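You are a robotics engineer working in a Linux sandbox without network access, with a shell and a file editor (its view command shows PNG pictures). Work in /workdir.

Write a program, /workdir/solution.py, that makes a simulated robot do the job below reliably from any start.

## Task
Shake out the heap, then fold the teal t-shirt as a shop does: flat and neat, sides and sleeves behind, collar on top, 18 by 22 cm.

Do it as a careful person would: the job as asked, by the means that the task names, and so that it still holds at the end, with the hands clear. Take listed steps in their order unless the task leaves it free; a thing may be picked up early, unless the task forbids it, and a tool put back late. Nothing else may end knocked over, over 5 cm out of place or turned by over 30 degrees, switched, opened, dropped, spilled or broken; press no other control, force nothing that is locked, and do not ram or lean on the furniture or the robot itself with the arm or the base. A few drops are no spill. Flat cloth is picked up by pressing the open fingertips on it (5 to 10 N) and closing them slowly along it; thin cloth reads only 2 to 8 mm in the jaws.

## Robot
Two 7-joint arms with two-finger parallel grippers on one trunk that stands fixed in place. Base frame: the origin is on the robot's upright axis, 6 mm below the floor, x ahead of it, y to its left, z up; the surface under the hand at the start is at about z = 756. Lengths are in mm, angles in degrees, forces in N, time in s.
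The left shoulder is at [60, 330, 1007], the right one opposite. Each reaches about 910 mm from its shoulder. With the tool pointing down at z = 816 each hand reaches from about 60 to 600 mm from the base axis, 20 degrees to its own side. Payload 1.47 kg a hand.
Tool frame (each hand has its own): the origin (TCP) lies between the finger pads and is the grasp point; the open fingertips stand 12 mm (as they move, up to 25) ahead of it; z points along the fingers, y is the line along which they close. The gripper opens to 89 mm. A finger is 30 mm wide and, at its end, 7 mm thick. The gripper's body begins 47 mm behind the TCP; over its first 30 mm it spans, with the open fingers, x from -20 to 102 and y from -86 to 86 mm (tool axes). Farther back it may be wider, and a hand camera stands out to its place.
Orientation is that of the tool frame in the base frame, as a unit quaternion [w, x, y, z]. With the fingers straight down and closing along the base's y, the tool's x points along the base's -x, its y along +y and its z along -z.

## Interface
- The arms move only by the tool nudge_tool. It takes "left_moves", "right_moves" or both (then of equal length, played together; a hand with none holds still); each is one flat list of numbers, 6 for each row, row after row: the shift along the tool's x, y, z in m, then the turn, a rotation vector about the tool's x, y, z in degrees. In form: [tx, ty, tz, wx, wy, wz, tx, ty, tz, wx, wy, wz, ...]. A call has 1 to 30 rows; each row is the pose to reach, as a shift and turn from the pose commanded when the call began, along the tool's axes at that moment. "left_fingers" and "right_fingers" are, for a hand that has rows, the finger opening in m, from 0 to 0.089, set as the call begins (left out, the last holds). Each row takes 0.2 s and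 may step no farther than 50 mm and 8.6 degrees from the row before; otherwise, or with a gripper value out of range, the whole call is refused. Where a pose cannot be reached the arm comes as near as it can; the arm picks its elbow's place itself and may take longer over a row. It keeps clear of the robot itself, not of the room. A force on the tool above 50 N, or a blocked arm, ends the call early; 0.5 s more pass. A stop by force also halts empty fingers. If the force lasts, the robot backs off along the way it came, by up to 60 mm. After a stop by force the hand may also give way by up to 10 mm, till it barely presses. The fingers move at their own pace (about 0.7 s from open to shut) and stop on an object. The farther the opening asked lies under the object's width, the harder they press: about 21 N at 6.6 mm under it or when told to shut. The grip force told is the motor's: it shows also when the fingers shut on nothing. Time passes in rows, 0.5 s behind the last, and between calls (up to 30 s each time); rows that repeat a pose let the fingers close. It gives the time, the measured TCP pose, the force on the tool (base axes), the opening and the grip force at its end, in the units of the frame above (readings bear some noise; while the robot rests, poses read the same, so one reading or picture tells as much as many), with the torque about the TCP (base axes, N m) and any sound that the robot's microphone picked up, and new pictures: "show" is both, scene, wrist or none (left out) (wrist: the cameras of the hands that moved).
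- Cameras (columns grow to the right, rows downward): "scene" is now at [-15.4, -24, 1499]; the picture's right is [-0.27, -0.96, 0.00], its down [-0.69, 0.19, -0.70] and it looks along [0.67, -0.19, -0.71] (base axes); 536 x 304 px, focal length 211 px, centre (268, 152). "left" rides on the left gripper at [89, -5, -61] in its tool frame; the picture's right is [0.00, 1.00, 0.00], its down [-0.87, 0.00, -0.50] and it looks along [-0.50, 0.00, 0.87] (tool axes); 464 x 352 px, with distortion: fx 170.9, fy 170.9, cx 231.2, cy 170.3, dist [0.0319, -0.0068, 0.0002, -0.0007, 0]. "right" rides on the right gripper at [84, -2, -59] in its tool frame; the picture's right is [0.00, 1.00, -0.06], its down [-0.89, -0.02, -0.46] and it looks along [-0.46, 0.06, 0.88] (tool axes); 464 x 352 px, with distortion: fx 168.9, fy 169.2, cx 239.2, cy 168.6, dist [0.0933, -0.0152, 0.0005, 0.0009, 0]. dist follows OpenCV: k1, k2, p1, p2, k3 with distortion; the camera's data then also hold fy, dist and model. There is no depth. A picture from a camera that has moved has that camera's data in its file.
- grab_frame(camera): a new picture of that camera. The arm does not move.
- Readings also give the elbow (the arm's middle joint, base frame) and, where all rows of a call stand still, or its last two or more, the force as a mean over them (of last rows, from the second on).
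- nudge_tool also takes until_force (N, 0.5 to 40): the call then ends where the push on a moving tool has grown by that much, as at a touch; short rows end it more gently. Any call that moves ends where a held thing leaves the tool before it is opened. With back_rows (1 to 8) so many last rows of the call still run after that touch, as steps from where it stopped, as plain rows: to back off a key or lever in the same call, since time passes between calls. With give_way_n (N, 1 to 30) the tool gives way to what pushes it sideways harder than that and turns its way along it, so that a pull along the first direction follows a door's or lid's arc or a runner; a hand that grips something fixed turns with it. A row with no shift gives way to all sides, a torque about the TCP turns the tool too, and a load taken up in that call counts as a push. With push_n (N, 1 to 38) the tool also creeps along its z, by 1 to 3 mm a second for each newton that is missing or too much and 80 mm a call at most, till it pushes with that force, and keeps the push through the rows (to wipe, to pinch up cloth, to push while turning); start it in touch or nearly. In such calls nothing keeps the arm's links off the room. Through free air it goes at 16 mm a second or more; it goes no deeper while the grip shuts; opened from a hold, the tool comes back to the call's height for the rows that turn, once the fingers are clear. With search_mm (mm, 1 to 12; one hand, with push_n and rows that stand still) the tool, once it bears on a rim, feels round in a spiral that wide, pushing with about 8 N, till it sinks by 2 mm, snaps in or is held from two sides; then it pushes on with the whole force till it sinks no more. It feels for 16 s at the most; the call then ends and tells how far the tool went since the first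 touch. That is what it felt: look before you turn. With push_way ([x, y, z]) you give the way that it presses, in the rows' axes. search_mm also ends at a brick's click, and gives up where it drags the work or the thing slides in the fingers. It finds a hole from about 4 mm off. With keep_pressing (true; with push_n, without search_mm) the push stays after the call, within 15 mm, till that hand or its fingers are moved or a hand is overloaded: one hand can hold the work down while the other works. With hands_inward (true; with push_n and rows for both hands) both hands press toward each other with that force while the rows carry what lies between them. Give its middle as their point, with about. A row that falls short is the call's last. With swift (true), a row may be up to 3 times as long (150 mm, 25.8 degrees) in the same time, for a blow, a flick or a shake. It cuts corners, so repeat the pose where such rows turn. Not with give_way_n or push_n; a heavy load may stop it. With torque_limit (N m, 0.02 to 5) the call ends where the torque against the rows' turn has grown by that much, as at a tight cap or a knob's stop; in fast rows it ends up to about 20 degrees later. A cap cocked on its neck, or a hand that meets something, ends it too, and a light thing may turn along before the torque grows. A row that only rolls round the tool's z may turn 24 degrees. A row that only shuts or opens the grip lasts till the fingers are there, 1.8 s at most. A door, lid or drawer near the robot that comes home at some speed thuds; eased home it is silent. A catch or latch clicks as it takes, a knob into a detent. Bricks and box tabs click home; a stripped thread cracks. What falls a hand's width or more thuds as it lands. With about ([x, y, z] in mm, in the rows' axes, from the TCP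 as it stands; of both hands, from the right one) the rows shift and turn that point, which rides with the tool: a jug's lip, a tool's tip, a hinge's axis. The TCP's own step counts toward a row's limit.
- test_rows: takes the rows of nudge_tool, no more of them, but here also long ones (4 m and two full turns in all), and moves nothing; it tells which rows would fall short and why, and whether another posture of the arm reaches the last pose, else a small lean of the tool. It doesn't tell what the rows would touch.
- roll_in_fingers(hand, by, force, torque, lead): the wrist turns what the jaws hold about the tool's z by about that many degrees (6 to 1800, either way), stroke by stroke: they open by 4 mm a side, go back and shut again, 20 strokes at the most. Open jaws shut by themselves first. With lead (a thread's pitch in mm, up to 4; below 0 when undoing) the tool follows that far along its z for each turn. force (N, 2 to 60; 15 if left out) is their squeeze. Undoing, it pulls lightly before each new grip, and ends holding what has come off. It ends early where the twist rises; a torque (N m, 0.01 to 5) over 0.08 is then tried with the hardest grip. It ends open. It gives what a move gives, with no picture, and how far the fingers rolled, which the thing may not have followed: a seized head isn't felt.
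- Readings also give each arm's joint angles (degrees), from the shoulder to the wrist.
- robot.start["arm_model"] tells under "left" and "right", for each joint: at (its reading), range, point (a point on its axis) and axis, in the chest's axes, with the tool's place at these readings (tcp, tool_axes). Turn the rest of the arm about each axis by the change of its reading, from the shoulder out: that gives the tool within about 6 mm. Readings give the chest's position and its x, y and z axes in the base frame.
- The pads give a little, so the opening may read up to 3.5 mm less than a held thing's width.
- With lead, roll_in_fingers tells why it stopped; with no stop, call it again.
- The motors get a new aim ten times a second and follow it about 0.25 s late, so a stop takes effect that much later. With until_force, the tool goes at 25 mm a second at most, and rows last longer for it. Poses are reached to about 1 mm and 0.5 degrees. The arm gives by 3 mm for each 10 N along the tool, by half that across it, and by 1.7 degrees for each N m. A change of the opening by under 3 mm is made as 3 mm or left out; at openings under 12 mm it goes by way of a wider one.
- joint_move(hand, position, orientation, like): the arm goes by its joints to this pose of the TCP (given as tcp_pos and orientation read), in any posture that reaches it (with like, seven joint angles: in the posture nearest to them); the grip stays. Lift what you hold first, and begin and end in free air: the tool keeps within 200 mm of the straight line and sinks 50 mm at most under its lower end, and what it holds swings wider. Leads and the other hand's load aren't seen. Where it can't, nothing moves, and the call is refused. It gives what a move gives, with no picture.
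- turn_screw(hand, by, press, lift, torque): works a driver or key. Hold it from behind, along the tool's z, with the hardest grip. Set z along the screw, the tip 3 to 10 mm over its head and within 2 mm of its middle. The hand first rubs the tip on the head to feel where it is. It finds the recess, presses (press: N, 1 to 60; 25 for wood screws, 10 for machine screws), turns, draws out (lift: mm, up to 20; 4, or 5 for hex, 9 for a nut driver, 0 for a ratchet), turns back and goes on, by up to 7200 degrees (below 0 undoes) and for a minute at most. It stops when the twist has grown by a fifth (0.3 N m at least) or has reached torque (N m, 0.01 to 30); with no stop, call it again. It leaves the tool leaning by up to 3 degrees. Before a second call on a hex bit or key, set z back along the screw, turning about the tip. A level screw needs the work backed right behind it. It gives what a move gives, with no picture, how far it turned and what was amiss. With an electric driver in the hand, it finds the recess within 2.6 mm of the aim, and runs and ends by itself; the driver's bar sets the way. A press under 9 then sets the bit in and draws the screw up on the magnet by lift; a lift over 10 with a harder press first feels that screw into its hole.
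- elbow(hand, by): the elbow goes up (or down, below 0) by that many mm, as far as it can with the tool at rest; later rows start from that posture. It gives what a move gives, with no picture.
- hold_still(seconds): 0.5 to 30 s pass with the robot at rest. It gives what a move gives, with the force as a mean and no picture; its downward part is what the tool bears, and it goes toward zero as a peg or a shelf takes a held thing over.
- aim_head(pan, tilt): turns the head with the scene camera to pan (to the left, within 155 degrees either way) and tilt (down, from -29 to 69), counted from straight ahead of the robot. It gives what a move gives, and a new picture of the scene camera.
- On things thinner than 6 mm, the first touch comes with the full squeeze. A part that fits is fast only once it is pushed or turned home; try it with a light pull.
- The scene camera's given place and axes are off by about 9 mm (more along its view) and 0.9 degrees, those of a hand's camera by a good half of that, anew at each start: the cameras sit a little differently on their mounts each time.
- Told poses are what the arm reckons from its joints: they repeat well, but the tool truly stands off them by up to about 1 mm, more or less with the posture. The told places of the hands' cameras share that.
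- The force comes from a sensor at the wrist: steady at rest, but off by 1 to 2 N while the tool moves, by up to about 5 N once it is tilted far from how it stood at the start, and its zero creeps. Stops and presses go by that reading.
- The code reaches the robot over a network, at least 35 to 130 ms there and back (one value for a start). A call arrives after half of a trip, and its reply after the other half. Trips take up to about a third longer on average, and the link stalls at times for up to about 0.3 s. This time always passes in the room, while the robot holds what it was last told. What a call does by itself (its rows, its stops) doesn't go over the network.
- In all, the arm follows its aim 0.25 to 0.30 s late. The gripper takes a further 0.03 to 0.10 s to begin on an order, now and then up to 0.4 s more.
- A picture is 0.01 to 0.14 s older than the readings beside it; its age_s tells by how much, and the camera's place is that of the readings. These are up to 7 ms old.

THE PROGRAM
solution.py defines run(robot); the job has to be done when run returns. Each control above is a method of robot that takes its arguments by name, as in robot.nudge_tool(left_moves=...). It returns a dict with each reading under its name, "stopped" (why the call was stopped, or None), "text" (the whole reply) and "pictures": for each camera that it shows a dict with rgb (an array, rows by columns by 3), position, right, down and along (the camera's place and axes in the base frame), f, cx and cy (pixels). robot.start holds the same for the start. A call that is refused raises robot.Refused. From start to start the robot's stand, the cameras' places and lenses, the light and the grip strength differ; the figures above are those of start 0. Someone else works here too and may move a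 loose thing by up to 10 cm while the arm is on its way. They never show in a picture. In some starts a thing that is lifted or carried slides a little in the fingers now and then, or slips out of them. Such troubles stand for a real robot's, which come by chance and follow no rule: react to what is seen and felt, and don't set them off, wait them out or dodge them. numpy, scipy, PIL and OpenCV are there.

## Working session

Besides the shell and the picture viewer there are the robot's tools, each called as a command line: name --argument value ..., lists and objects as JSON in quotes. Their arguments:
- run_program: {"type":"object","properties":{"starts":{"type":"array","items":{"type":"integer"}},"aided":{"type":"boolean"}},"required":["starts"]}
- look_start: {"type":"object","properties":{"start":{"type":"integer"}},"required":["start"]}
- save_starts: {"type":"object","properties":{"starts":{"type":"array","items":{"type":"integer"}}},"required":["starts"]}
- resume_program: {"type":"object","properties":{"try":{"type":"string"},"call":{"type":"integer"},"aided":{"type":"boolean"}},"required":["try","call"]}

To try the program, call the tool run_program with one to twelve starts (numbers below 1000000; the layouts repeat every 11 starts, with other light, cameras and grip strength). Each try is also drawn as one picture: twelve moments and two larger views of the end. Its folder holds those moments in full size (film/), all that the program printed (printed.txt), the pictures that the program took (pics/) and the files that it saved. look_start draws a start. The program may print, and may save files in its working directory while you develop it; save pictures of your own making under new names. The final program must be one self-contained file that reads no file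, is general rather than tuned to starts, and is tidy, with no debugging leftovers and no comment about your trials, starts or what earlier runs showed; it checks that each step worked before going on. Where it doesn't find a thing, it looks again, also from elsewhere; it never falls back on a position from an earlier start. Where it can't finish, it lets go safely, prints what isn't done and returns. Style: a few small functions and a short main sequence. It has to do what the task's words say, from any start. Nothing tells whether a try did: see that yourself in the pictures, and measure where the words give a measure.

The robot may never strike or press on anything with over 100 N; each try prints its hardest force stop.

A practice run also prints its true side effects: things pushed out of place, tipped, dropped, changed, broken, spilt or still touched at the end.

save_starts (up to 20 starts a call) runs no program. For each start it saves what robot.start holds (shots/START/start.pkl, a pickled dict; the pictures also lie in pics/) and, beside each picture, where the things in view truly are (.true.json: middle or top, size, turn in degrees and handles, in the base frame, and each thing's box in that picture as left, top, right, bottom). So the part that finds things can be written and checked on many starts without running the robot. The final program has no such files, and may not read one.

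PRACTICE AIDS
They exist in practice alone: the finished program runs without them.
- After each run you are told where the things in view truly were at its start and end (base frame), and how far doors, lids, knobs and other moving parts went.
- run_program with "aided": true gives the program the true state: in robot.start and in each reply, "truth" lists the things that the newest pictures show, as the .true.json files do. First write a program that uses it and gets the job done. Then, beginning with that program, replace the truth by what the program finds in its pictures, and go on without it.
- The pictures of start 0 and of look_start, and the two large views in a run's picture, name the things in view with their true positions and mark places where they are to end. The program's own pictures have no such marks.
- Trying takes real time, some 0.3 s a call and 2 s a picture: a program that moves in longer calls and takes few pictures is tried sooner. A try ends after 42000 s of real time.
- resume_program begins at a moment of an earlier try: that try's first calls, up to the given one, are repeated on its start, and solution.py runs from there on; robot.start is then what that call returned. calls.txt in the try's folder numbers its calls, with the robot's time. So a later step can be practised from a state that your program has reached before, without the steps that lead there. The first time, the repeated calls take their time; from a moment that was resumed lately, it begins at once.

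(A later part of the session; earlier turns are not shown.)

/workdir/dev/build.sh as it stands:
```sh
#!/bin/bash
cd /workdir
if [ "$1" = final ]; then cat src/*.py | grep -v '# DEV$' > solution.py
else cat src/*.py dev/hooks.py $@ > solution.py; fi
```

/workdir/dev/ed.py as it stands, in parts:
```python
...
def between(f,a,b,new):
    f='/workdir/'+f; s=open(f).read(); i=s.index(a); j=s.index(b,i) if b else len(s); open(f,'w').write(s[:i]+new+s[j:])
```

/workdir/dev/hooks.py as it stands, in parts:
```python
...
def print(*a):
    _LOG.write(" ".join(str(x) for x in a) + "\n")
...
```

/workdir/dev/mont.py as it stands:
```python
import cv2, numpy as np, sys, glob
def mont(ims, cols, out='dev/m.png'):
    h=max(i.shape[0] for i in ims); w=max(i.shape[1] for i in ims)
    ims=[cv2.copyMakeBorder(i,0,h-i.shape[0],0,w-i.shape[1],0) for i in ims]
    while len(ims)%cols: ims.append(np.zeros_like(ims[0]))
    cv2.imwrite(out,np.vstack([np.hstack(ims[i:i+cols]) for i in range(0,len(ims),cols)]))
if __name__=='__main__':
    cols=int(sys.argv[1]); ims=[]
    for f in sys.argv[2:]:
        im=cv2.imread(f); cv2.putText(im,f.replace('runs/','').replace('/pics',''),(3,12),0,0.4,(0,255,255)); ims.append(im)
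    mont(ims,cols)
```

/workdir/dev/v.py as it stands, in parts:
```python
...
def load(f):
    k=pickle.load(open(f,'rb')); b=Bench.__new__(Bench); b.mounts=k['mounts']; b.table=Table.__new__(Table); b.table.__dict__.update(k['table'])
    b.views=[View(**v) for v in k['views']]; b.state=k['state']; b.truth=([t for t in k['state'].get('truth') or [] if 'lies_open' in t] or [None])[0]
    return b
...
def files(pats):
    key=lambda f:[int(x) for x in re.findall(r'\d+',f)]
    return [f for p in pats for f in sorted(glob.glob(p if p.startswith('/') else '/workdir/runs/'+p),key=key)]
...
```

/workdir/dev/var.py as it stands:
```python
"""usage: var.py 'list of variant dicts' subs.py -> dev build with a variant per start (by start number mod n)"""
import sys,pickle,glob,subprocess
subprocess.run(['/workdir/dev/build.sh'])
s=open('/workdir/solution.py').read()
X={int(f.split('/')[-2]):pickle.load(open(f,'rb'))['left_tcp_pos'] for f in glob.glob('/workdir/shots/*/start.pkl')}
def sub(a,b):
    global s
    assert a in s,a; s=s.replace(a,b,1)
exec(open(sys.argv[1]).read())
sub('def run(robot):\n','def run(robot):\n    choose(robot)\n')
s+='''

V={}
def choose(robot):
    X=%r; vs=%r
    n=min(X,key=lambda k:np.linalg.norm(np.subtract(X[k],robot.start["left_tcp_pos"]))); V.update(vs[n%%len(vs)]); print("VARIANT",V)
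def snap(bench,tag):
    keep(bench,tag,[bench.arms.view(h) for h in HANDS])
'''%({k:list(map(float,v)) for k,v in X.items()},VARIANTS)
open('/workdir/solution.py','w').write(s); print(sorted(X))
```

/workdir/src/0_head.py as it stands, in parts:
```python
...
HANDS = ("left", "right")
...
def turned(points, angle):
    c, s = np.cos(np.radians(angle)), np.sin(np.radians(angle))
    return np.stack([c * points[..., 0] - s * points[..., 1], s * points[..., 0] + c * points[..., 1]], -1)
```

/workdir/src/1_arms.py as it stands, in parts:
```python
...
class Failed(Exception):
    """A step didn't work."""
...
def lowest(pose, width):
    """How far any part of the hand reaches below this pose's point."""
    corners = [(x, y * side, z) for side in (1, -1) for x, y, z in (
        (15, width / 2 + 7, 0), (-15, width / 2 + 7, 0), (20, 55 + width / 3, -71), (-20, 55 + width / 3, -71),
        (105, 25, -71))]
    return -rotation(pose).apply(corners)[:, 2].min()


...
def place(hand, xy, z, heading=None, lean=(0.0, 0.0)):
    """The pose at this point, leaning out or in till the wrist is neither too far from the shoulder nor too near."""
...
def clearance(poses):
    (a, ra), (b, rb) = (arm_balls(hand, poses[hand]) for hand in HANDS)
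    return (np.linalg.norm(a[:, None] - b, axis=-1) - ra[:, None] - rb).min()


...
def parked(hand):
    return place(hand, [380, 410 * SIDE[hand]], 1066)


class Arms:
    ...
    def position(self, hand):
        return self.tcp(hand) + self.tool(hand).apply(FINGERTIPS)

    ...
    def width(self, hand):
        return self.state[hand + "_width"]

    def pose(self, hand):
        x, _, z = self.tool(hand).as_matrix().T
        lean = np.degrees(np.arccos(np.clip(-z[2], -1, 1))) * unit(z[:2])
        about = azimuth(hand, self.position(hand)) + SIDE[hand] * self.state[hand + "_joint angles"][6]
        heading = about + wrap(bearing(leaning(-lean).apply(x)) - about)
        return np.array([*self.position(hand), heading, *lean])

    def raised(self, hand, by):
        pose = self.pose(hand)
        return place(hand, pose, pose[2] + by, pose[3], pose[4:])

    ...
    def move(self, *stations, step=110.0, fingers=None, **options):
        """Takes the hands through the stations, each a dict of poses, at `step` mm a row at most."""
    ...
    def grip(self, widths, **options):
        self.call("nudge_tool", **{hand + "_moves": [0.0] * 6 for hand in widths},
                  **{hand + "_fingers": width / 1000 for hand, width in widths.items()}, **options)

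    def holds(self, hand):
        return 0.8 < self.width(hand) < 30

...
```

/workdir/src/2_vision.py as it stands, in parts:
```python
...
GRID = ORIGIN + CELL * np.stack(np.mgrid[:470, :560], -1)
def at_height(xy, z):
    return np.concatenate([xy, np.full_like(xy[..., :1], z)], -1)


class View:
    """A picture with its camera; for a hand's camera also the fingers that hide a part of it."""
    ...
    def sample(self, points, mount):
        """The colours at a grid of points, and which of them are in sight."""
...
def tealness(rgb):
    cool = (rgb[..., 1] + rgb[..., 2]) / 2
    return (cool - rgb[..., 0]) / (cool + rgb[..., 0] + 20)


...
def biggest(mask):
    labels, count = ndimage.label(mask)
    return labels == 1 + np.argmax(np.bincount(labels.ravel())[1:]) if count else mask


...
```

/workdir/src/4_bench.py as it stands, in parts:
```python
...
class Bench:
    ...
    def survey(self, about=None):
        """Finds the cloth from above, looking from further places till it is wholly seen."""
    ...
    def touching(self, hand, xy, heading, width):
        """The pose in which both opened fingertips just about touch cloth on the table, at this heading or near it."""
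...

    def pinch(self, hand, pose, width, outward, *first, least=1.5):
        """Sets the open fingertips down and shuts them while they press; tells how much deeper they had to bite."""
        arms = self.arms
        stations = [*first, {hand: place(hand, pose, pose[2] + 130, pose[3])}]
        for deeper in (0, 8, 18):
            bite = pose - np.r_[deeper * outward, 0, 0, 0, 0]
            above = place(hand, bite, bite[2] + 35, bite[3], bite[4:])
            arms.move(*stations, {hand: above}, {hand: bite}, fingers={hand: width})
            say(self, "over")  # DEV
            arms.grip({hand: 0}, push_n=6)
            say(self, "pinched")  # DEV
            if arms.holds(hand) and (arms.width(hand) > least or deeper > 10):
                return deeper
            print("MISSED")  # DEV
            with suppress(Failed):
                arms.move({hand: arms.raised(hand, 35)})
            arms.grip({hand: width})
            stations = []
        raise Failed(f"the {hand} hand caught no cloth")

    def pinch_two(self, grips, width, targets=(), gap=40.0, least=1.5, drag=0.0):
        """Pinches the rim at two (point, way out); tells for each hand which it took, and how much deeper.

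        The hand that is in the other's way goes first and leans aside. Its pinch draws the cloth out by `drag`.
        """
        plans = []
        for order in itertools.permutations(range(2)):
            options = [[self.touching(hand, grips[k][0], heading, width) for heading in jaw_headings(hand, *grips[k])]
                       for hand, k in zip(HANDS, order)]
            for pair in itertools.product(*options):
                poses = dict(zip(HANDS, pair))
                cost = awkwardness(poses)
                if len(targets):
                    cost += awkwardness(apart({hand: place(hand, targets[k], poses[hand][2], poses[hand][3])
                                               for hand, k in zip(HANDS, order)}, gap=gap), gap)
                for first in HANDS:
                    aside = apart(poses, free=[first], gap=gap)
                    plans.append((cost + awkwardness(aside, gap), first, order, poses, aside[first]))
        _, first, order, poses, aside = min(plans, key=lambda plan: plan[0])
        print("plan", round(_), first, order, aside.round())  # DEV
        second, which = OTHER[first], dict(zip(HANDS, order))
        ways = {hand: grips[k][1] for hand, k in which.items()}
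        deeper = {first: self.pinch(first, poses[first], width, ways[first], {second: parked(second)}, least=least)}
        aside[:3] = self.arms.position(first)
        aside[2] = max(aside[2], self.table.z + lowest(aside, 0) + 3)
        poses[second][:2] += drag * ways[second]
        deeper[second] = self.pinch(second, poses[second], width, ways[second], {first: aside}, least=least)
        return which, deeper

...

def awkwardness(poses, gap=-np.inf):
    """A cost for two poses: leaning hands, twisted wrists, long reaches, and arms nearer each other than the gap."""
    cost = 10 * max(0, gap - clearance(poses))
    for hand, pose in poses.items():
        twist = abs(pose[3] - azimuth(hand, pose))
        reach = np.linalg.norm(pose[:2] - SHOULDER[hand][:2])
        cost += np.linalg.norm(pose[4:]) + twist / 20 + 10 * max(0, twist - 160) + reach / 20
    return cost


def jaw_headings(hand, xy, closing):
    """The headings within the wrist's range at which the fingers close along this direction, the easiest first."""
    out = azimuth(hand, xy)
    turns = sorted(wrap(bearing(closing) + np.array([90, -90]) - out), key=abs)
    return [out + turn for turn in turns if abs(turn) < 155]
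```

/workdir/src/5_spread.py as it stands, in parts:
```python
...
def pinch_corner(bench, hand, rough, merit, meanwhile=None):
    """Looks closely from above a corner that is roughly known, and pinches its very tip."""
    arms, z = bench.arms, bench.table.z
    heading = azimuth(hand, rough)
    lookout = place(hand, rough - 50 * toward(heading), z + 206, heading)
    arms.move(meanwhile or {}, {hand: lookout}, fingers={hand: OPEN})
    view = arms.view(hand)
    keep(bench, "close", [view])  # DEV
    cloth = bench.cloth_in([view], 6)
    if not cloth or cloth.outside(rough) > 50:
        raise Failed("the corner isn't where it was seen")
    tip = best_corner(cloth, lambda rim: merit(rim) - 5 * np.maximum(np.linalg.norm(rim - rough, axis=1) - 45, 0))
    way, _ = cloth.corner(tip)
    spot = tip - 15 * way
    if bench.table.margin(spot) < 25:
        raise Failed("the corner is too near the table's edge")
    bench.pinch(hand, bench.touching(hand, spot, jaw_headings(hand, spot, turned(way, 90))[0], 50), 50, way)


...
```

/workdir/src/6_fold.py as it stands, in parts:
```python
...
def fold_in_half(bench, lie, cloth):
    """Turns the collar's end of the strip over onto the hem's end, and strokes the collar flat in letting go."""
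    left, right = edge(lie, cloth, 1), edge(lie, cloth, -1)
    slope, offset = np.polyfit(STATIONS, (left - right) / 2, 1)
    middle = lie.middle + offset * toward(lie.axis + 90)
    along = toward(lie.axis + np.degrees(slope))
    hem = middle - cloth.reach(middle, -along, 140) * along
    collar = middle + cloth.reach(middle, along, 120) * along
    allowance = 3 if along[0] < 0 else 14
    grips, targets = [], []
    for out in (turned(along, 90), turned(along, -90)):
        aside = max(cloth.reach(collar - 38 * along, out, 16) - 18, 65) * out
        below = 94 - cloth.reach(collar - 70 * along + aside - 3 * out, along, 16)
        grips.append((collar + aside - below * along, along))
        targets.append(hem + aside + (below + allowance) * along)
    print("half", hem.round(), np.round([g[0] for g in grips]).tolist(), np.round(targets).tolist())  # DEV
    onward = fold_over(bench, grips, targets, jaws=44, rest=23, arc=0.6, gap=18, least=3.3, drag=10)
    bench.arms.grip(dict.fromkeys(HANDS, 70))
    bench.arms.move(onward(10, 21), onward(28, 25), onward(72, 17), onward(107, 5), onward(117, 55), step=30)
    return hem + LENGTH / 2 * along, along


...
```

View /workdir/dev/m.png

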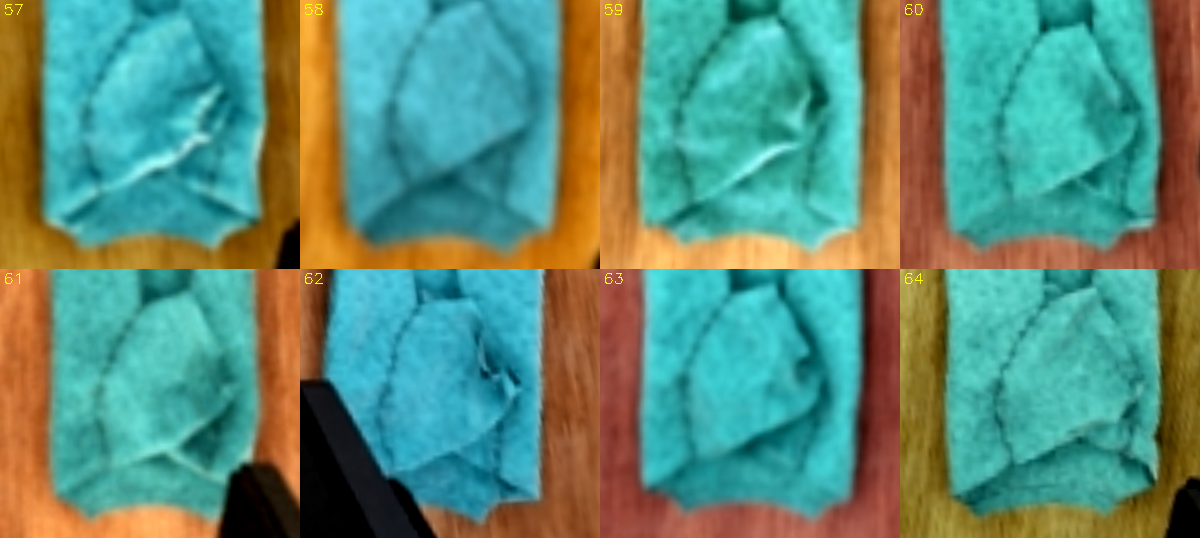

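run_program --starts '[65,88,67,68,69,70,71,72,73,74,75,76]'

```text
start 65: the program ran to its end; ended at 154 s after 84 calls; force stops 0; side effects: none; picture: runs/025_start65/film.png
truly, at the start (base frame, mm): teal t-shirt middle [593.0, -212.0, 785.0], its own corners (two of the hem, then the upper outer ends) [[512.0, -217.0, 753.0], [584.0, -206.0, 753.0], [636.0, -314.0, 753.0], [538.0, -135.0, 753.0]], the middle of its top edge [678.0, -237.0, 755.0], 20% lying open
truly, at the end (base frame, mm): teal t-shirt middle [620.0, -7.0, 765.0], its own corners (two of the hem, then the upper outer ends) [[717.0, -16.0, 768.0], [709.0, -44.0, 761.0], [635.0, 40.0, 765.0], [630.0, -68.0, 760.0]], the middle of its top edge [727.0, -10.0, 773.0], 25% lying open
Folded to 175 by 211 mm, 34 mm high, filling 95% of that rectangle

start 88: the program ran to its end; ended at 176 s after 99 calls; force stops 0; side effects: none; picture: runs/025_start88/film.png
truly, at the start (base frame, mm): teal t-shirt middle [615.0, -243.0, 793.0], its own corners (two of the hem, then the upper outer ends) [[541.0, -202.0, 757.0], [579.0, -228.0, 758.0], [669.0, -261.0, 757.0], [576.0, -170.0, 757.0]], the middle of its top edge [630.0, -207.0, 757.0], 17% lying open
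truly, at the end (base frame, mm): teal t-shirt middle [432.0, 7.0, 769.0], its own corners (two of the hem, then the upper outer ends) [[334.0, -17.0, 769.0], [334.0, 25.0, 771.0], [417.0, -31.0, 769.0], [439.0, -12.0, 761.0]], the middle of its top edge [328.0, 22.0, 769.0], 25% lying open
Folded to 176 by 214 mm, 34 mm high, filling 94% of that rectangle

start 67: the program ran to its end; ended at 390 s after 204 calls; force stops 0; side effects: none; picture: runs/025_start67/film.png
truly, at the start (base frame, mm): teal t-shirt middle [576.0, -271.0, 787.0], its own corners (two of the hem, then the upper outer ends) [[495.0, -270.0, 755.0], [567.0, -265.0, 755.0], [610.0, -376.0, 755.0], [528.0, -190.0, 755.0]], the middle of its top edge [659.0, -303.0, 757.0], 20% lying open
truly, at the end (base frame, mm): teal t-shirt middle [624.0, 0.0, 767.0], its own corners (two of the hem, then the upper outer ends) [[719.0, 7.0, 769.0], [710.0, -69.0, 767.0], [644.0, 32.0, 774.0], [643.0, -36.0, 759.0]], the middle of its top edge [726.0, -4.0, 768.0], 26% lying open
Folded to 185 by 210 mm, 42 mm high, filling 94% of that rectangle
Folded to 198 by 212 mm, 34 mm high, filling 87% of that rectangle

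start 68: the program ran to its end; ended at 186 s after 106 calls; force stops 0; side effects: none; picture: runs/025_start68/film.png
truly, at the start (base frame, mm): teal t-shirt middle [616.0, -117.0, 785.0], its own corners (two of the hem, then the upper outer ends) [[536.0, -133.0, 753.0], [606.0, -112.0, 753.0], [673.0, -211.0, 753.0], [550.0, -49.0, 753.0]], the middle of its top edge [703.0, -129.0, 755.0], 20% lying open
truly, at the end (base frame, mm): teal t-shirt middle [624.0, -1.0, 765.0], its own corners (two of the hem, then the upper outer ends) [[712.0, 10.0, 767.0], [699.0, -29.0, 761.0], [639.0, 37.0, 765.0], [638.0, -60.0, 761.0]], the middle of its top edge [739.0, 12.0, 754.0], 26% lying open
Folded to 178 by 223 mm, 38 mm high, filling 92% of that rectangle

start 69: the program ran to its end; ended at 154 s after 85 calls; force stops 0; side effects: none; picture: runs/025_start69/film.png
truly, at the start (base frame, mm): teal t-shirt middle [616.0, -201.0, 790.0], its own corners (two of the hem, then the upper outer ends) [[535.0, -198.0, 758.0], [607.0, -194.0, 758.0], [650.0, -306.0, 758.0], [568.0, -119.0, 758.0]], the middle of its top edge [698.0, -233.0, 760.0], 20% lying open
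truly, at the end (base frame, mm): teal t-shirt middle [654.0, -4.0, 771.0], its own corners (two of the hem, then the upper outer ends) [[751.0, 16.0, 772.0], [740.0, -33.0, 766.0], [661.0, 37.0, 769.0], [651.0, -20.0, 762.0]], the middle of its top edge [761.0, 0.0, 762.0], 25% lying open
Folded to 181 by 211 mm, 38 mm high, filling 93% of that rectangle

start 70: the program ran to its end; ended at 180 s after 108 calls; force stops 0; side effects: none; picture: runs/025_start70/film.png
truly, at the start (base frame, mm): teal t-shirt middle [600.0, -184.0, 792.0], its own corners (two of the hem, then the upper outer ends) [[519.0, -192.0, 760.0], [590.0, -179.0, 760.0], [646.0, -284.0, 760.0], [542.0, -109.0, 760.0]], the middle of its top edge [685.0, -206.0, 762.0], 20% lying open
truly, at the end (base frame, mm): teal t-shirt middle [612.0, -6.0, 772.0], its own corners (two of the hem, then the upper outer ends) [[700.0, -5.0, 775.0], [696.0, -35.0, 768.0], [615.0, 31.0, 775.0], [618.0, -48.0, 769.0]], the middle of its top edge [723.0, -13.0, 778.0], 25% lying open
Folded to 185 by 217 mm, 30 mm high, filling 91% of that rectangle

start 71: the program ran to its end; ended at 256 s after 141 calls; force stops 0; side effects: none; picture: runs/025_start71/film.png
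truly, at the start (base frame, mm): teal t-shirt middle [609.0, -190.0, 780.0], its own corners (two of the hem, then the upper outer ends) [[690.0, -179.0, 748.0], [619.0, -195.0, 748.0], [559.0, -92.0, 748.0], [670.0, -263.0, 748.0]], the middle of its top edge [523.0, -172.0, 750.0], 20% lying open
truly, at the end (base frame, mm): teal t-shirt middle [409.0, -1.0, 760.0], its own corners (two of the hem, then the upper outer ends) [[318.0, -39.0, 767.0], [298.0, 21.0, 761.0], [400.0, -43.0, 765.0], [396.0, 36.0, 761.0]], the middle of its top edge [304.0, 6.0, 756.0], 25% lying open
Folded to 178 by 216 mm, 36 mm high, filling 95% of that rectangle

start 72: the program ran to its end; ended at 151 s after 86 calls; force stops 0; side effects: none; picture: runs/025_start72/film.png
truly, at the start (base frame, mm): teal t-shirt middle [602.0, -182.0, 780.0], its own corners (two of the hem, then the upper outer ends) [[682.0, -170.0, 748.0], [612.0, -187.0, 748.0], [551.0, -84.0, 748.0], [663.0, -254.0, 748.0]], the middle of its top edge [516.0, -164.0, 750.0], 20% lying open
truly, at the end (base frame, mm): teal t-shirt middle [615.0, -10.0, 760.0], its own corners (two of the hem, then the upper outer ends) [[707.0, -7.0, 759.0], [701.0, -38.0, 756.0], [616.0, 28.0, 767.0], [619.0, -65.0, 756.0]], the middle of its top edge [720.0, -22.0, 754.0], 25% lying open
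Folded to 183 by 214 mm, 36 mm high, filling 91% of that rectangle

start 73: the program ran to its end; ended at 150 s after 83 calls; force stops 0; side effects: none; picture: runs/025_start73/film.png
truly, at the start (base frame, mm): teal t-shirt middle [602.0, -129.0, 782.0], its own corners (two of the hem, then the upper outer ends) [[523.0, -145.0, 751.0], [592.0, -125.0, 751.0], [658.0, -225.0, 750.0], [539.0, -60.0, 750.0]], the middle of its top edge [690.0, -144.0, 752.0], 20% lying open
truly, at the end (base frame, mm): teal t-shirt middle [594.0, -4.0, 763.0], its own corners (two of the hem, then the upper outer ends) [[686.0, 21.0, 763.0], [679.0, -32.0, 763.0], [602.0, 47.0, 771.0], [590.0, -39.0, 758.0]], the middle of its top edge [704.0, -6.0, 752.0], 25% lying open
Folded to 178 by 218 mm, 36 mm high, filling 92% of that rectangle

start 74: the program ran to its end; ended at 160 s after 92 calls; force stops 0; side effects: none; picture: runs/025_start74/film.png
truly, at the start (base frame, mm): teal t-shirt middle [572.0, -233.0, 788.0], its own corners (two of the hem, then the upper outer ends) [[653.0, -230.0, 756.0], [581.0, -239.0, 756.0], [532.0, -130.0, 756.0], [624.0, -311.0, 756.0]], the middle of its top edge [488.0, -205.0, 758.0], 20% lying open
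truly, at the end (base frame, mm): teal t-shirt middle [620.0, -7.0, 769.0], its own corners (two of the hem, then the upper outer ends) [[709.0, 1.0, 770.0], [703.0, -34.0, 764.0], [632.0, 38.0, 767.0], [630.0, -58.0, 764.0]], the middle of its top edge [734.0, -14.0, 757.0], 26% lying open
Folded to 178 by 220 mm, 34 mm high, filling 94% of that rectangle

start 75: the program ran to its end; ended at 155 s after 85 calls; force stops 0; side effects: none; picture: runs/025_start75/film.png
truly, at the start (base frame, mm): teal t-shirt middle [561.0, -248.0, 780.0], its own corners (two of the hem, then the upper outer ends) [[642.0, -248.0, 748.0], [570.0, -255.0, 748.0], [524.0, -144.0, 748.0], [611.0, -328.0, 748.0]], the middle of its top edge [478.0, -218.0, 750.0], 20% lying open
truly, at the end (base frame, mm): teal t-shirt middle [603.0, 7.0, 759.0], its own corners (two of the hem, then the upper outer ends) [[697.0, 20.0, 755.0], [687.0, -23.0, 754.0], [619.0, 33.0, 760.0], [611.0, -10.0, 751.0]], the middle of its top edge [712.0, 18.0, 750.0], 26% lying open
Folded to 180 by 215 mm, 34 mm high, filling 95% of that rectangle

start 76: the program ran to its end; ended at 147 s after 83 calls; force stops 0; side effects: none; picture: runs/025_start76/film.png
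truly, at the start (base frame, mm): teal t-shirt middle [593.0, -212.0, 785.0], its own corners (two of the hem, then the upper outer ends) [[512.0, -217.0, 753.0], [583.0, -206.0, 753.0], [636.0, -314.0, 753.0], [538.0, -135.0, 753.0]], the middle of its top edge [678.0, -237.0, 755.0], 20% lying open
truly, at the end (base frame, mm): teal t-shirt middle [607.0, -12.0, 765.0], its own corners (two of the hem, then the upper outer ends) [[703.0, -16.0, 763.0], [689.0, -40.0, 760.0], [613.0, 36.0, 771.0], [612.0, -49.0, 768.0]], the middle of its top edge [719.0, -18.0, 763.0], 25% lying open
Folded to 183 by 215 mm, 34 mm high, filling 92% of that rectangle
```

```bash
cd /workdir; python dev/fin.py 6 025 -n && python -c "
import cv2; im=cv2.imread('dev/m.png'); cv2.imwrite('dev/m.png',cv2.resize(im,None,fx=0.85,fy=0.85,interpolation=cv2.INTER_AREA))"
```

```text
(no output)
```

View /workdir/dev/m.png

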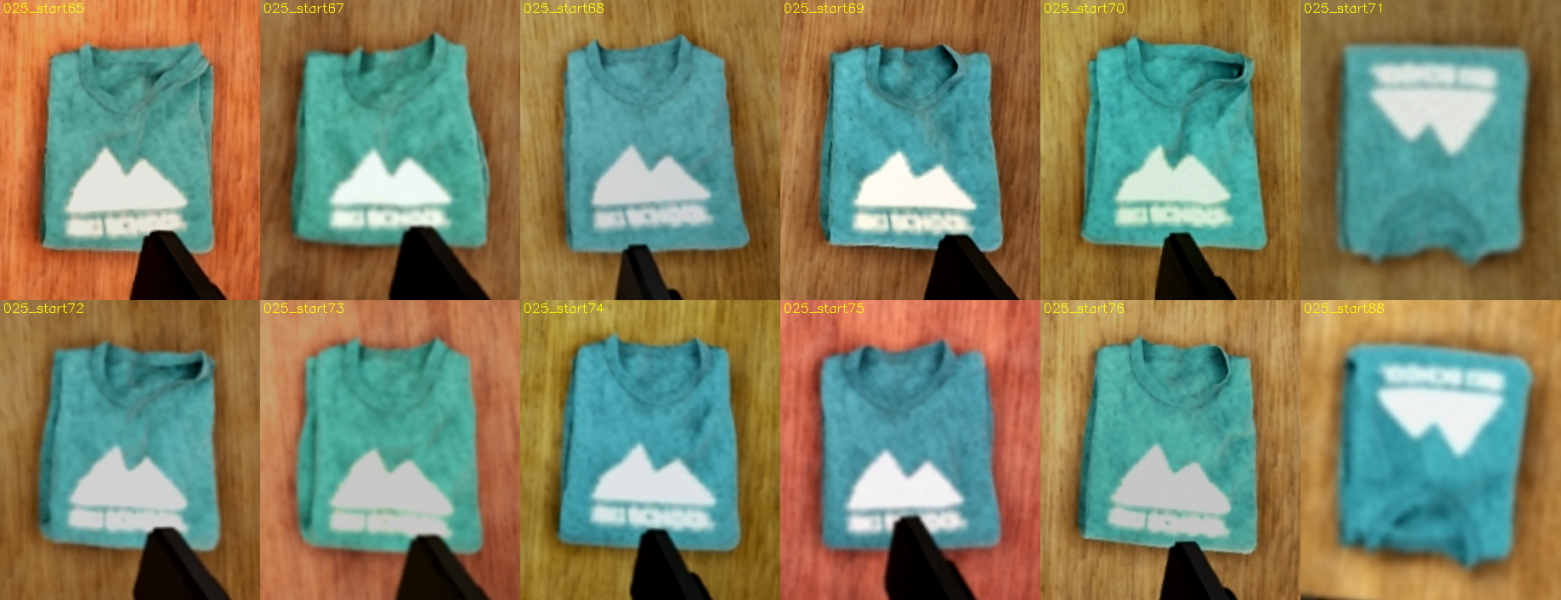

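```bash
cd /workdir && cat dev/s1.py dev/rel.py dev/w.py; grep -A12 "^half" runs/023_start17/log.txt | cut -c1-200; grep -h -A1 "^half \[3" runs/02[01]_start*/log.txt | grep plan
```

```text
VARIANTS=[dict(inset=18,deep=94),dict(inset=18,deep=103),dict(inset=9,deep=96)]
sub("out, 16) - 18, 65)","out, 16) - V['inset'], 65)")
sub("below = 94 - cloth.reach(collar - 70 * along + aside - 3 * out,","below = V['deep'] - cloth.reach(collar - 70 * along + aside - 3 * out,")
sub("    start = {hand: arms.pose(hand) for hand in HANDS}\n","    start = {hand: arms.pose(hand) for hand in HANDS}\n    if jaws == 44: snap(bench, 'w0')\n")
sub("""    bench.arms.grip(dict.fromkeys(HANDS, 45))
    bench.arms.move(onward(15, 30), onward(60, 22), onward(95, 10), onward(105, 60), step=30)
""","""    snap(bench, 'w1')
    bench.arms.grip(dict.fromkeys(HANDS, 45))
    snap(bench, 'w2')
    bench.arms.move(onward(15, 30), onward(45, 24.7), step=30)
    snap(bench, 'w3')
    bench.arms.move(onward(60, 22), onward(95, 10), onward(105, 60), step=30)
    snap(bench, 'w4')
""")
sub("    allowed = 1.0\n","    allowed = 100.0\n")
sub("LAST_BEGINNING = 1100.0","LAST_BEGINNING = 60.0")
sub("    for _ in range(8):\n        cloth = bench.survey()","    for _ in range(5):\n        cloth = bench.survey()")
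"""usage: rel.py exp.py run_dirs... -> solution.py for resume_program (Bench rebuilt from the run whose table height fits)"""
import sys,glob,pickle,subprocess,re
B=[]
for d in sys.argv[2:]:
    k=pickle.load(open(sorted(glob.glob(f'/workdir/runs/{d}/k*.pkl'))[0],'rb'))
    P=[eval(m) for l in open(f'/workdir/runs/{d}/log.txt') if l.startswith('folded') for m in re.findall(r'l (\[[^]]*\])',l)]
    B.append(([p[:3] for p in P],{a:float(b) for a,b in k['table'].items()},{a:b.tolist() for a,b in k['mounts'].items()}))
open('/tmp/tail.py','w').write(f'''
BENCHES={B!r}
def tell(bench,tag):
    r=bench.arms.robot.grab_frame(camera="scene"); t=[t for t in r["truth"] if "lies_open" in t][0]
    sys.stdout.write("%s: top %.0f neck %s hem %.0f\\n"%(tag,t["top_z"]-bench.table.z,t["neck"],np.mean([c[0] for c in t["own_corners"][:2]])))
def run(robot):
    bench=Bench.__new__(Bench); bench.arms=arms=Arms(robot)
    _,t,m=min(BENCHES,key=lambda b:np.linalg.norm(np.array(b[0])-arms.position("left"),axis=1).min())
    bench.table=Table.__new__(Table); bench.table.__dict__.update(t); bench.mounts={{a:np.array(b) for a,b in m.items()}}
    experiment(bench)
'''+open(sys.argv[1]).read())
subprocess.run(['/workdir/dev/build.sh','/tmp/tail.py'])
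"""usage: w.py hand(0/1) tags dirs -> wrist pictures at stages"""
import sys; sys.path.insert(0,'/workdir/dev')
from v import *
T=[]; tags=sys.argv[2].split(',')
for d in sys.argv[3:]:
  for h in map(int,sys.argv[1]):
    for t in tags:
        f=files([f'{d}/k*_{t}.pkl'])[-1]; rgb=load(f).views[h].picture['rgb'].astype(float)
        m=np.median(rgb[tealness(rgb)>0.15],axis=0); im=np.clip(128+(rgb/m.mean()*110-110)*1.6,0,255).astype(np.uint8)[...,::-1]
        im=cv2.resize(im[130:330,110:360],None,fx=1.0,fy=1.0); cv2.putText(im,d[9:]+' '+t+' '+'LR'[h],(3,14),0,0.5,(0,255,255)); T.append(im)
mont(T,6,'/workdir/dev/m.png')
half [717.   8.] [[319.0, -68.0], [324.0, 63.0]] [[694.0, -57.0], [682.0, 73.0]]
plan 181 left (1, 0) [324.  63. 749.  92.   0.   0.]
over      t 121.6 r 1607 | l [323, 63, 751, 92, 0, 0] w 44.5 F [0.3, 0.8, 5.6] | r [380, -410, 1067, -14, 0, 0] w 88.7 F [-0.3, 0.0, 0.2]
pinched   t 123.5 r 1646 | l [324, 62, 752, 92, 0, 0] w 4.1 F [0.9, -0.1, 6.4] | r [380, -410, 1067, -14, 0, 0] w 88.7 F [0.1, -0.2, 0.0]
over      t 125.5 r 1688 | l [324, 62, 752, 92, 0, 0] w 3.7 F [-1.5, -0.1, 9.5] | r [308, -67, 751, -89, 0, 0] w 43.9 F [-0.2, -0.7, 3.1]
pinched   t 131.1 r 1830 | l [324, 62, 752, 92, 0, 0] w 3.7 F [-0.1, 0.1, 7.1] | r [310, -66, 752, -89, 0, 0] w 6.8 F [-0.1, 0.8, 6.0]
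KEEP 10_w0 t 131.1 [(0.45, 778.0)]
folded    t 134.3 r 1907 | l [682, 71, 772, 91, 0, 0] w 3.7 F [-0.2, -0.2, 0.3] | r [693, -59, 769, -89, 0, 0] w 5.4 F [-0.6, 0.4, 1.1]
KEEP 11_w2 t 135.9 [(0.24, 797.0)]
UNTANGLE right [-68.1, 6.7, 96.1, 92.8, -17.7, 69.0, 30.4]
KEEP 12_half t 144.0 [(0.24, 791.0)]
KEEP 13_near t 146.0 [(0.24, 791.0)]
END 214 x 172 fill 0.95 print 8976 h 39 fault 0.60
plan 255 left (0, 1) [737.  66. 760.  87.   1. -11.]
plan 236 left (0, 1) [726.  76. 758.  89.   2.  -1.]
plan 235 left (0, 1) [727.  74. 758.  94.   2.  -1.]
plan 221 left (0, 1) [717.  66. 758.  92.   2.  -1.]
plan 266 left (0, 1) [739.  54. 763.  87.   1. -16.]
```

```bash
cd /workdir && cat > dev/strip.py <<'E'
import sys,json; sys.path.insert(0,'/workdir/dev')
from v import *
def view(j):
    p=json.load(open(j)); p={k:(np.array(v,float) if isinstance(v,list) else v) for k,v in p.items()}
    p['rgb']=cv2.imread(j[:-4]+'png')[...,::-1]; return View(p)
T=[]
for d in files(sys.argv[2:]):
    js=sorted(glob.glob(f'{d}/pics/*_right.json'))
    for j in js[::-1]:
        rgb,seen=view(j).sample(at_height(GRID,765.),np.zeros(6)); P=GRID[biggest(seen&(tealness(rgb)>0.14)&(GRID[...,0]<850)&(np.abs(GRID[...,1])<300))]
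        if np.ptp(P[:,0])>350: break
    c=P[P[:,0]<P[:,0].min()+100].mean(0)
    X,Y=np.meshgrid(np.arange(c[0]+120,c[0]-75,-0.7),np.arange(c[1]+110,c[1]-110,-0.7),indexing='ij')
    rgb,seen=view(j).sample(at_height(np.stack([X,Y],-1),765.),np.zeros(6))
    m=np.median(rgb[tealness(rgb)>0.15],axis=0); im=np.clip(138+(rgb/m.mean()*110-110)*1.9,0,255).astype(np.uint8)[...,::-1].copy()
    cv2.putText(im,d[-11:],(3,14),0,0.5,(0,255,255)); T.append(im)
mont(T,int(sys.argv[1]),'dev/m.png')
E
python dev/strip.py 5 025_start65 025_start70 025_start72 024_start61 023_start16 025_start68 025_start73 025_start74 025_start75 024_start64
```

```text
(no output)
```

View /workdir/dev/m.png

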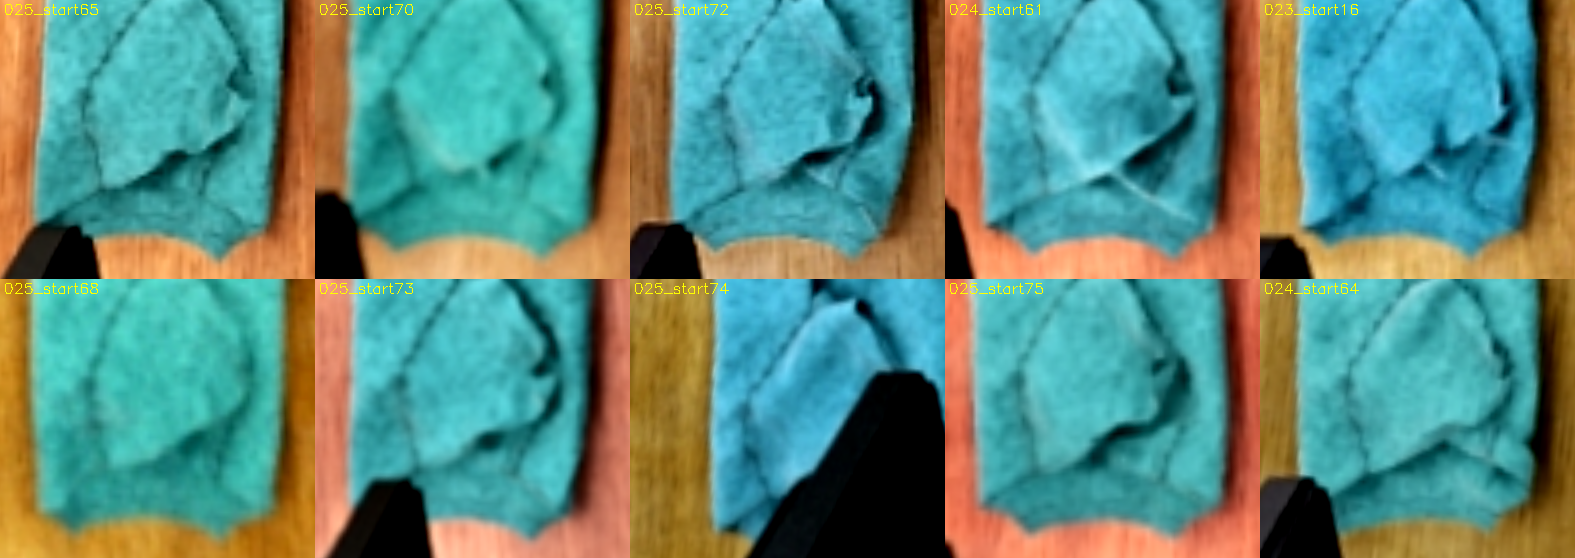

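```bash
cd /workdir && cp -r src dev/old/src_025; PYTHONPATH=dev python - <<'E'
from ed import *
f='src/4_bench.py'
between(f,"    def pinch(self, hand, pose","        plans = []\n",'''    def set_down(self, poses, width, *first):
        """Sets the opened fingertips down at these poses from above, after passing any other stations."""
        high = {hand: place(hand, pose, pose[2] + 130, pose[3]) for hand, pose in poses.items()}
        self.arms.move(*first, high, just_above(poses), poses, fingers=dict.fromkeys(poses, width))

    def pinch(self, hand, pose, width, outward, least=1.5):
        """Shuts the fingertips where they were set down, while they press; tells how much deeper they had to bite."""
        arms = self.arms
        for deeper in (0, 8, 18):
            if deeper:
                bite = {hand: pose - np.r_[deeper * outward, 0, 0, 0, 0]}
                arms.move(just_above(bite), bite)
            say(self, "over")  # DEV
            arms.grip({hand: 0}, push_n=6)
            say(self, "pinched")  # DEV
            if arms.holds(hand) and (arms.width(hand) > least or deeper > 10):
                return deeper
            print("MISSED")  # DEV
            with suppress(Failed):
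                arms.move({hand: arms.raised(hand, 35)})
            arms.grip({hand: width})
        raise Failed(f"the {hand} hand caught no cloth")

    def pinch_two(self, grips, width, targets=(), gap=40.0, least=1.5, together=False):
        """Pinches the rim at two (point, way out); tells for each hand which it took, and how much deeper.

        The hand that is in the other's way goes first and leans aside. With `together`, and room for it, both are
        set down before either shuts, so that the first pinch can't draw the cloth from under the second.
        """
''')
s=open(f).read()
a=s.index("        deeper = {first: self.pinch(first"); b=s.index("        return which, deeper")
s=s[:a]+'''        together = together and clearance(poses) >= gap
        if together:
            self.set_down(poses, width)
        else:
            self.set_down({first: poses[first]}, width, {second: parked(second)})
        deeper = {first: self.pinch(first, poses[first], width, ways[first], least)}
        if not together:
            aside[:3] = self.arms.position(first)
            aside[2] = max(aside[2], self.table.z + lowest(aside, 0) + 3)
            self.set_down({second: poses[second]}, width, {first: aside})
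        deeper[second] = self.pinch(second, poses[second], width, ways[second], least)
'''+s[b:]
s=s.replace('''def awkwardness(''','''def just_above(poses):
    return {hand: place(hand, pose, pose[2] + 35, pose[3], pose[4:]) for hand, pose in poses.items()}


def awkwardness(''')
open(f,'w').write(s)
sub('src/5_spread.py',"""    bench.pinch(hand, bench.touching(hand, spot, jaw_headings(hand, spot, turned(way, 90))[0], 50), 50, way)
""","""    pose = bench.touching(hand, spot, jaw_headings(hand, spot, turned(way, 90))[0], 50)
    bench.set_down({hand: pose}, 50)
    bench.pinch(hand, pose, 50, way)
""")
sub('src/6_fold.py',"least=3.3, drag=10)","least=3.3, together=True)")
E
sed -n '/def set_down/,/def let_go/p' src/4_bench.py | sed -n '22,34p'
cat > dev/s3.py <<'E'
VARIANTS=[dict()]
sub("    start = {hand: arms.pose(hand) for hand in HANDS}\n","    start = {hand: arms.pose(hand) for hand in HANDS}\n    if jaws == 44: snap(bench, 'w0')\n")
sub("""    bench.arms.grip(dict.fromkeys(HANDS, 70))
""","""    snap(bench, 'w1')
    bench.arms.grip(dict.fromkeys(HANDS, 70))
    snap(bench, 'w2')
""")
sub("""            self.set_down(poses, width)
""","""            self.set_down(poses, width); snap(self,'wd')
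""")
sub("    allowed = 1.0\n","    allowed = 100.0\n")
sub("LAST_BEGINNING = 1100.0","LAST_BEGINNING = 60.0")
sub("    for _ in range(8):\n        cloth = bench.survey()","    for _ in range(4):\n        cloth = bench.survey()")
E
python dev/var.py dev/s3.py; for f in 0 1; do timeout 250 python dev/mock.py 1 $f | grep -A30 "^half" | cut -c1-150 | grep -v "^over\|^pinched\|KEEP.*_w[012]"; done
```

```text
        raise Failed(f"the {hand} hand caught no cloth")

    def pinch_two(self, grips, width, targets=(), gap=40.0, least=1.5, together=False):
        """Pinches the rim at two (point, way out); tells for each hand which it took, and how much deeper.

        The hand that is in the other's way goes first and leans aside. With `together`, and room for it, both are
        set down before either shuts, so that the first pinch can't draw the cloth from under the second.
        """
        plans = []
        for order in itertools.permutations(range(2)):
            options = [[self.touching(hand, grips[k][0], heading, width) for heading in jaw_headings(hand, *grips[k])]
                       for hand, k in zip(HANDS, order)]
            for pair in itertools.product(*options):
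[0, 1, 2, 3, 4, 5, 6, 7, 8, 9, 10, 11, 12, 13, 14, 15, 16, 17, 18, 19]
half [296.  -1.] [[695.0, 71.0], [695.0, -71.0]] [[334.0, 70.0], [335.0, -72.0]]
plan 211 left (0, 1) [695.  71. 758.  90.   0.   0.]
KEEP 12_wd t 99.9 []
folded    t 106.9 r 5 | l [334, 70, 782, 90, 0, 0] w 4 F [0.0, 0.0, 0.0] | r [335, -72, 782, -90, 0, 0] w 4 F [0.0, 0.0, 0.0]
UNTANGLE right [87.0, -47.8, -45.6, 119.1, -32.1, 97.2, 56.56933840175361]
KEEP 16_half t 111.9 []
END 218 x 178 fill 1.00 print 5060 h 35 fault 0.13
Folded to 178 by 218 mm, 35 mm high, filling 100% of that rectangle

half [723.   0.] [[324.0, -73.0], [325.0, 71.0]] [[697.0, -72.0], [696.0, 72.0]]
plan 181 left (1, 0) [325.  71. 758.  90.   0.   0.]
KEEP 12_wd t 100.7 []
folded    t 107.7 r 5 | l [696, 72, 782, 90, 0, 0] w 4 F [0.0, 0.0, 0.0] | r [697, -72, 782, -90, 0, 0] w 4 F [0.0, 0.0, 0.0]
UNTANGLE right [87.0, -47.8, -45.6, 119.1, -32.1, 97.2, 45.98851683208787]
KEEP 16_half t 112.7 []
END 220 x 179 fill 0.99 print 5060 h 35 fault 0.09
Folded to 179 by 220 mm, 35 mm high, filling 99% of that rectangle
```

run_program --starts '[1,2,3,4,5,6,7,8,9,10,16,17]' --aided true

```text
start 1: the program ran to its end; ended at 172 s after 107 calls; force stops 0; side effects: none; picture: runs/026_start1/film.png
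truly, at the start (base frame, mm): teal t-shirt middle [576.0, -271.0, 787.0], its own corners (two of the hem, then the upper outer ends) [[495.0, -270.0, 755.0], [567.0, -265.0, 755.0], [610.0, -376.0, 755.0], [528.0, -190.0, 755.0]], the middle of its top edge [659.0, -303.0, 757.0], 20% lying open
truly, at the end (base frame, mm): teal t-shirt middle [427.0, -24.0, 758.0], its own corners (two of the hem, then the upper outer ends) [[338.0, -277.0, 782.0], [509.0, -55.0, 769.0], [331.0, 234.0, 762.0], [609.0, -148.0, 763.0]], the middle of its top edge [546.0, 103.0, 756.0], 68% lying open

start 2: the program ran to its end; ended at 180 s after 112 calls; force stops 0; side effects: none; picture: runs/026_start2/film.png
truly, at the start (base frame, mm): teal t-shirt middle [616.0, -117.0, 785.0], its own corners (two of the hem, then the upper outer ends) [[536.0, -133.0, 753.0], [606.0, -112.0, 753.0], [673.0, -211.0, 753.0], [550.0, -49.0, 753.0]], the middle of its top edge [703.0, -129.0, 755.0], 20% lying open
truly, at the end (base frame, mm): teal t-shirt middle [613.0, -1.0, 767.0], its own corners (two of the hem, then the upper outer ends) [[709.0, 3.0, 769.0], [699.0, -27.0, 761.0], [625.0, 23.0, 765.0], [599.0, -67.0, 762.0]], the middle of its top edge [723.0, -7.0, 782.0], 24% lying open

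start 3: the program ran to its end; ended at 158 s after 90 calls; force stops 0; side effects: none; picture: runs/026_start3/film.png
truly, at the start (base frame, mm): teal t-shirt middle [616.0, -201.0, 790.0], its own corners (two of the hem, then the upper outer ends) [[535.0, -198.0, 758.0], [607.0, -194.0, 758.0], [650.0, -306.0, 758.0], [568.0, -119.0, 758.0]], the middle of its top edge [698.0, -233.0, 760.0], 20% lying open
truly, at the end (base frame, mm): teal t-shirt middle [653.0, 1.0, 770.0], its own corners (two of the hem, then the upper outer ends) [[750.0, 16.0, 772.0], [739.0, -19.0, 766.0], [653.0, 49.0, 776.0], [656.0, -28.0, 774.0]], the middle of its top edge [761.0, -4.0, 761.0], 26% lying open

start 4: the program ran to its end; ended at 196 s after 112 calls; force stops 0; side effects: none; picture: runs/026_start4/film.png
truly, at the start (base frame, mm): teal t-shirt middle [600.0, -184.0, 792.0], its own corners (two of the hem, then the upper outer ends) [[519.0, -192.0, 760.0], [590.0, -179.0, 760.0], [646.0, -284.0, 760.0], [542.0, -109.0, 760.0]], the middle of its top edge [685.0, -206.0, 762.0], 20% lying open
truly, at the end (base frame, mm): teal t-shirt middle [610.0, -4.0, 771.0], its own corners (two of the hem, then the upper outer ends) [[709.0, 4.0, 778.0], [702.0, -32.0, 769.0], [624.0, 36.0, 773.0], [618.0, -65.0, 767.0]], the middle of its top edge [705.0, -7.0, 794.0], 24% lying open

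start 5: the program ran to its end; ended at 141 s after 91 calls; force stops 0; side effects: none; picture: runs/026_start5/film.png
truly, at the start (base frame, mm): teal t-shirt middle [609.0, -190.0, 780.0], its own corners (two of the hem, then the upper outer ends) [[690.0, -179.0, 748.0], [619.0, -195.0, 748.0], [559.0, -92.0, 748.0], [670.0, -263.0, 748.0]], the middle of its top edge [523.0, -172.0, 750.0], 20% lying open
truly, at the end (base frame, mm): teal t-shirt middle [617.0, -11.0, 759.0], its own corners (two of the hem, then the upper outer ends) [[707.0, -5.0, 761.0], [709.0, -34.0, 757.0], [617.0, 28.0, 765.0], [633.0, -58.0, 756.0]], the middle of its top edge [723.0, -29.0, 753.0], 25% lying open

start 6: the program ran to its end; ended at 151 s after 91 calls; force stops 0; side effects: none; picture: runs/026_start6/film.png
truly, at the start (base frame, mm): teal t-shirt middle [602.0, -182.0, 780.0], its own corners (two of the hem, then the upper outer ends) [[682.0, -170.0, 748.0], [612.0, -187.0, 748.0], [551.0, -84.0, 748.0], [663.0, -254.0, 748.0]], the middle of its top edge [516.0, -164.0, 750.0], 20% lying open
truly, at the end (base frame, mm): teal t-shirt middle [617.0, 14.0, 760.0], its own corners (two of the hem, then the upper outer ends) [[712.0, 42.0, 758.0], [708.0, -19.0, 757.0], [627.0, 42.0, 767.0], [632.0, -45.0, 758.0]], the middle of its top edge [726.0, 10.0, 750.0], 25% lying open

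start 7: the program ran to its end; ended at 149 s after 91 calls; force stops 0; side effects: none; picture: runs/026_start7/film.png
truly, at the start (base frame, mm): teal t-shirt middle [602.0, -129.0, 782.0], its own corners (two of the hem, then the upper outer ends) [[523.0, -144.0, 751.0], [592.0, -125.0, 751.0], [658.0, -225.0, 750.0], [539.0, -60.0, 750.0]], the middle of its top edge [690.0, -143.0, 752.0], 20% lying open
truly, at the end (base frame, mm): teal t-shirt middle [603.0, -3.0, 762.0], its own corners (two of the hem, then the upper outer ends) [[686.0, 0.0, 766.0], [691.0, -46.0, 760.0], [611.0, 47.0, 762.0], [603.0, 3.0, 754.0]], the middle of its top edge [711.0, -6.0, 751.0], 26% lying open

start 8: the program ran to its end; ended at 156 s after 93 calls; force stops 0; side effects: none; picture: runs/026_start8/film.png
truly, at the start (base frame, mm): teal t-shirt middle [572.0, -233.0, 788.0], its own corners (two of the hem, then the upper outer ends) [[653.0, -230.0, 756.0], [581.0, -239.0, 756.0], [532.0, -130.0, 756.0], [624.0, -311.0, 756.0]], the middle of its top edge [488.0, -205.0, 758.0], 20% lying open
truly, at the end (base frame, mm): teal t-shirt middle [609.0, -7.0, 770.0], its own corners (two of the hem, then the upper outer ends) [[714.0, -9.0, 767.0], [697.0, -48.0, 771.0], [626.0, 22.0, 777.0], [590.0, -24.0, 763.0]], the middle of its top edge [709.0, -24.0, 763.0], 24% lying open

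start 9: the program ran to its end; ended at 156 s after 91 calls; force stops 0; side effects: none; picture: runs/026_start9/film.png
truly, at the start (base frame, mm): teal t-shirt middle [561.0, -248.0, 780.0], its own corners (two of the hem, then the upper outer ends) [[642.0, -248.0, 748.0], [570.0, -255.0, 748.0], [524.0, -144.0, 748.0], [611.0, -328.0, 748.0]], the middle of its top edge [478.0, -218.0, 750.0], 20% lying open
truly, at the end (base frame, mm): teal t-shirt middle [605.0, -3.0, 760.0], its own corners (two of the hem, then the upper outer ends) [[700.0, 14.0, 760.0], [688.0, -21.0, 756.0], [613.0, 39.0, 766.0], [617.0, -53.0, 759.0]], the middle of its top edge [714.0, -1.0, 754.0], 25% lying open

start 10: the program ran to its end; ended at 193 s after 124 calls; force stops 0; side effects: none; picture: runs/026_start10/film.png
truly, at the start (base frame, mm): teal t-shirt middle [593.0, -212.0, 785.0], its own corners (two of the hem, then the upper outer ends) [[512.0, -217.0, 753.0], [584.0, -206.0, 753.0], [636.0, -314.0, 753.0], [538.0, -135.0, 753.0]], the middle of its top edge [678.0, -237.0, 755.0], 20% lying open
truly, at the end (base frame, mm): teal t-shirt middle [624.0, 0.0, 765.0], its own corners (two of the hem, then the upper outer ends) [[722.0, 11.0, 767.0], [712.0, -32.0, 762.0], [629.0, 43.0, 767.0], [622.0, -57.0, 761.0]], the middle of its top edge [731.0, -1.0, 760.0], 25% lying open

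start 16: the program ran to its end; ended at 153 s after 91 calls; force stops 0; side effects: none; picture: runs/026_start16/film.png
truly, at the start (base frame, mm): teal t-shirt middle [609.0, -190.0, 780.0], its own corners (two of the hem, then the upper outer ends) [[690.0, -179.0, 748.0], [619.0, -195.0, 748.0], [559.0, -92.0, 748.0], [670.0, -263.0, 748.0]], the middle of its top edge [523.0, -172.0, 750.0], 20% lying open
truly, at the end (base frame, mm): teal t-shirt middle [631.0, -4.0, 760.0], its own corners (two of the hem, then the upper outer ends) [[728.0, 18.0, 758.0], [724.0, -21.0, 757.0], [635.0, 23.0, 768.0], [641.0, -46.0, 756.0]], the middle of its top edge [737.0, 8.0, 754.0], 25% lying open

start 17: the program ran to its end; ended at 142 s after 91 calls; force stops 0; side effects: none; picture: runs/026_start17/film.png
truly, at the start (base frame, mm): teal t-shirt middle [602.0, -182.0, 780.0], its own corners (two of the hem, then the upper outer ends) [[682.0, -170.0, 748.0], [612.0, -187.0, 748.0], [551.0, -84.0, 748.0], [663.0, -254.0, 748.0]], the middle of its top edge [516.0, -164.0, 750.0], 20% lying open
truly, at the end (base frame, mm): teal t-shirt middle [616.0, -5.0, 760.0], its own corners (two of the hem, then the upper outer ends) [[710.0, 10.0, 761.0], [703.0, -22.0, 756.0], [622.0, 43.0, 760.0], [630.0, -67.0, 756.0]], the middle of its top edge [725.0, -15.0, 753.0], 25% lying open
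```

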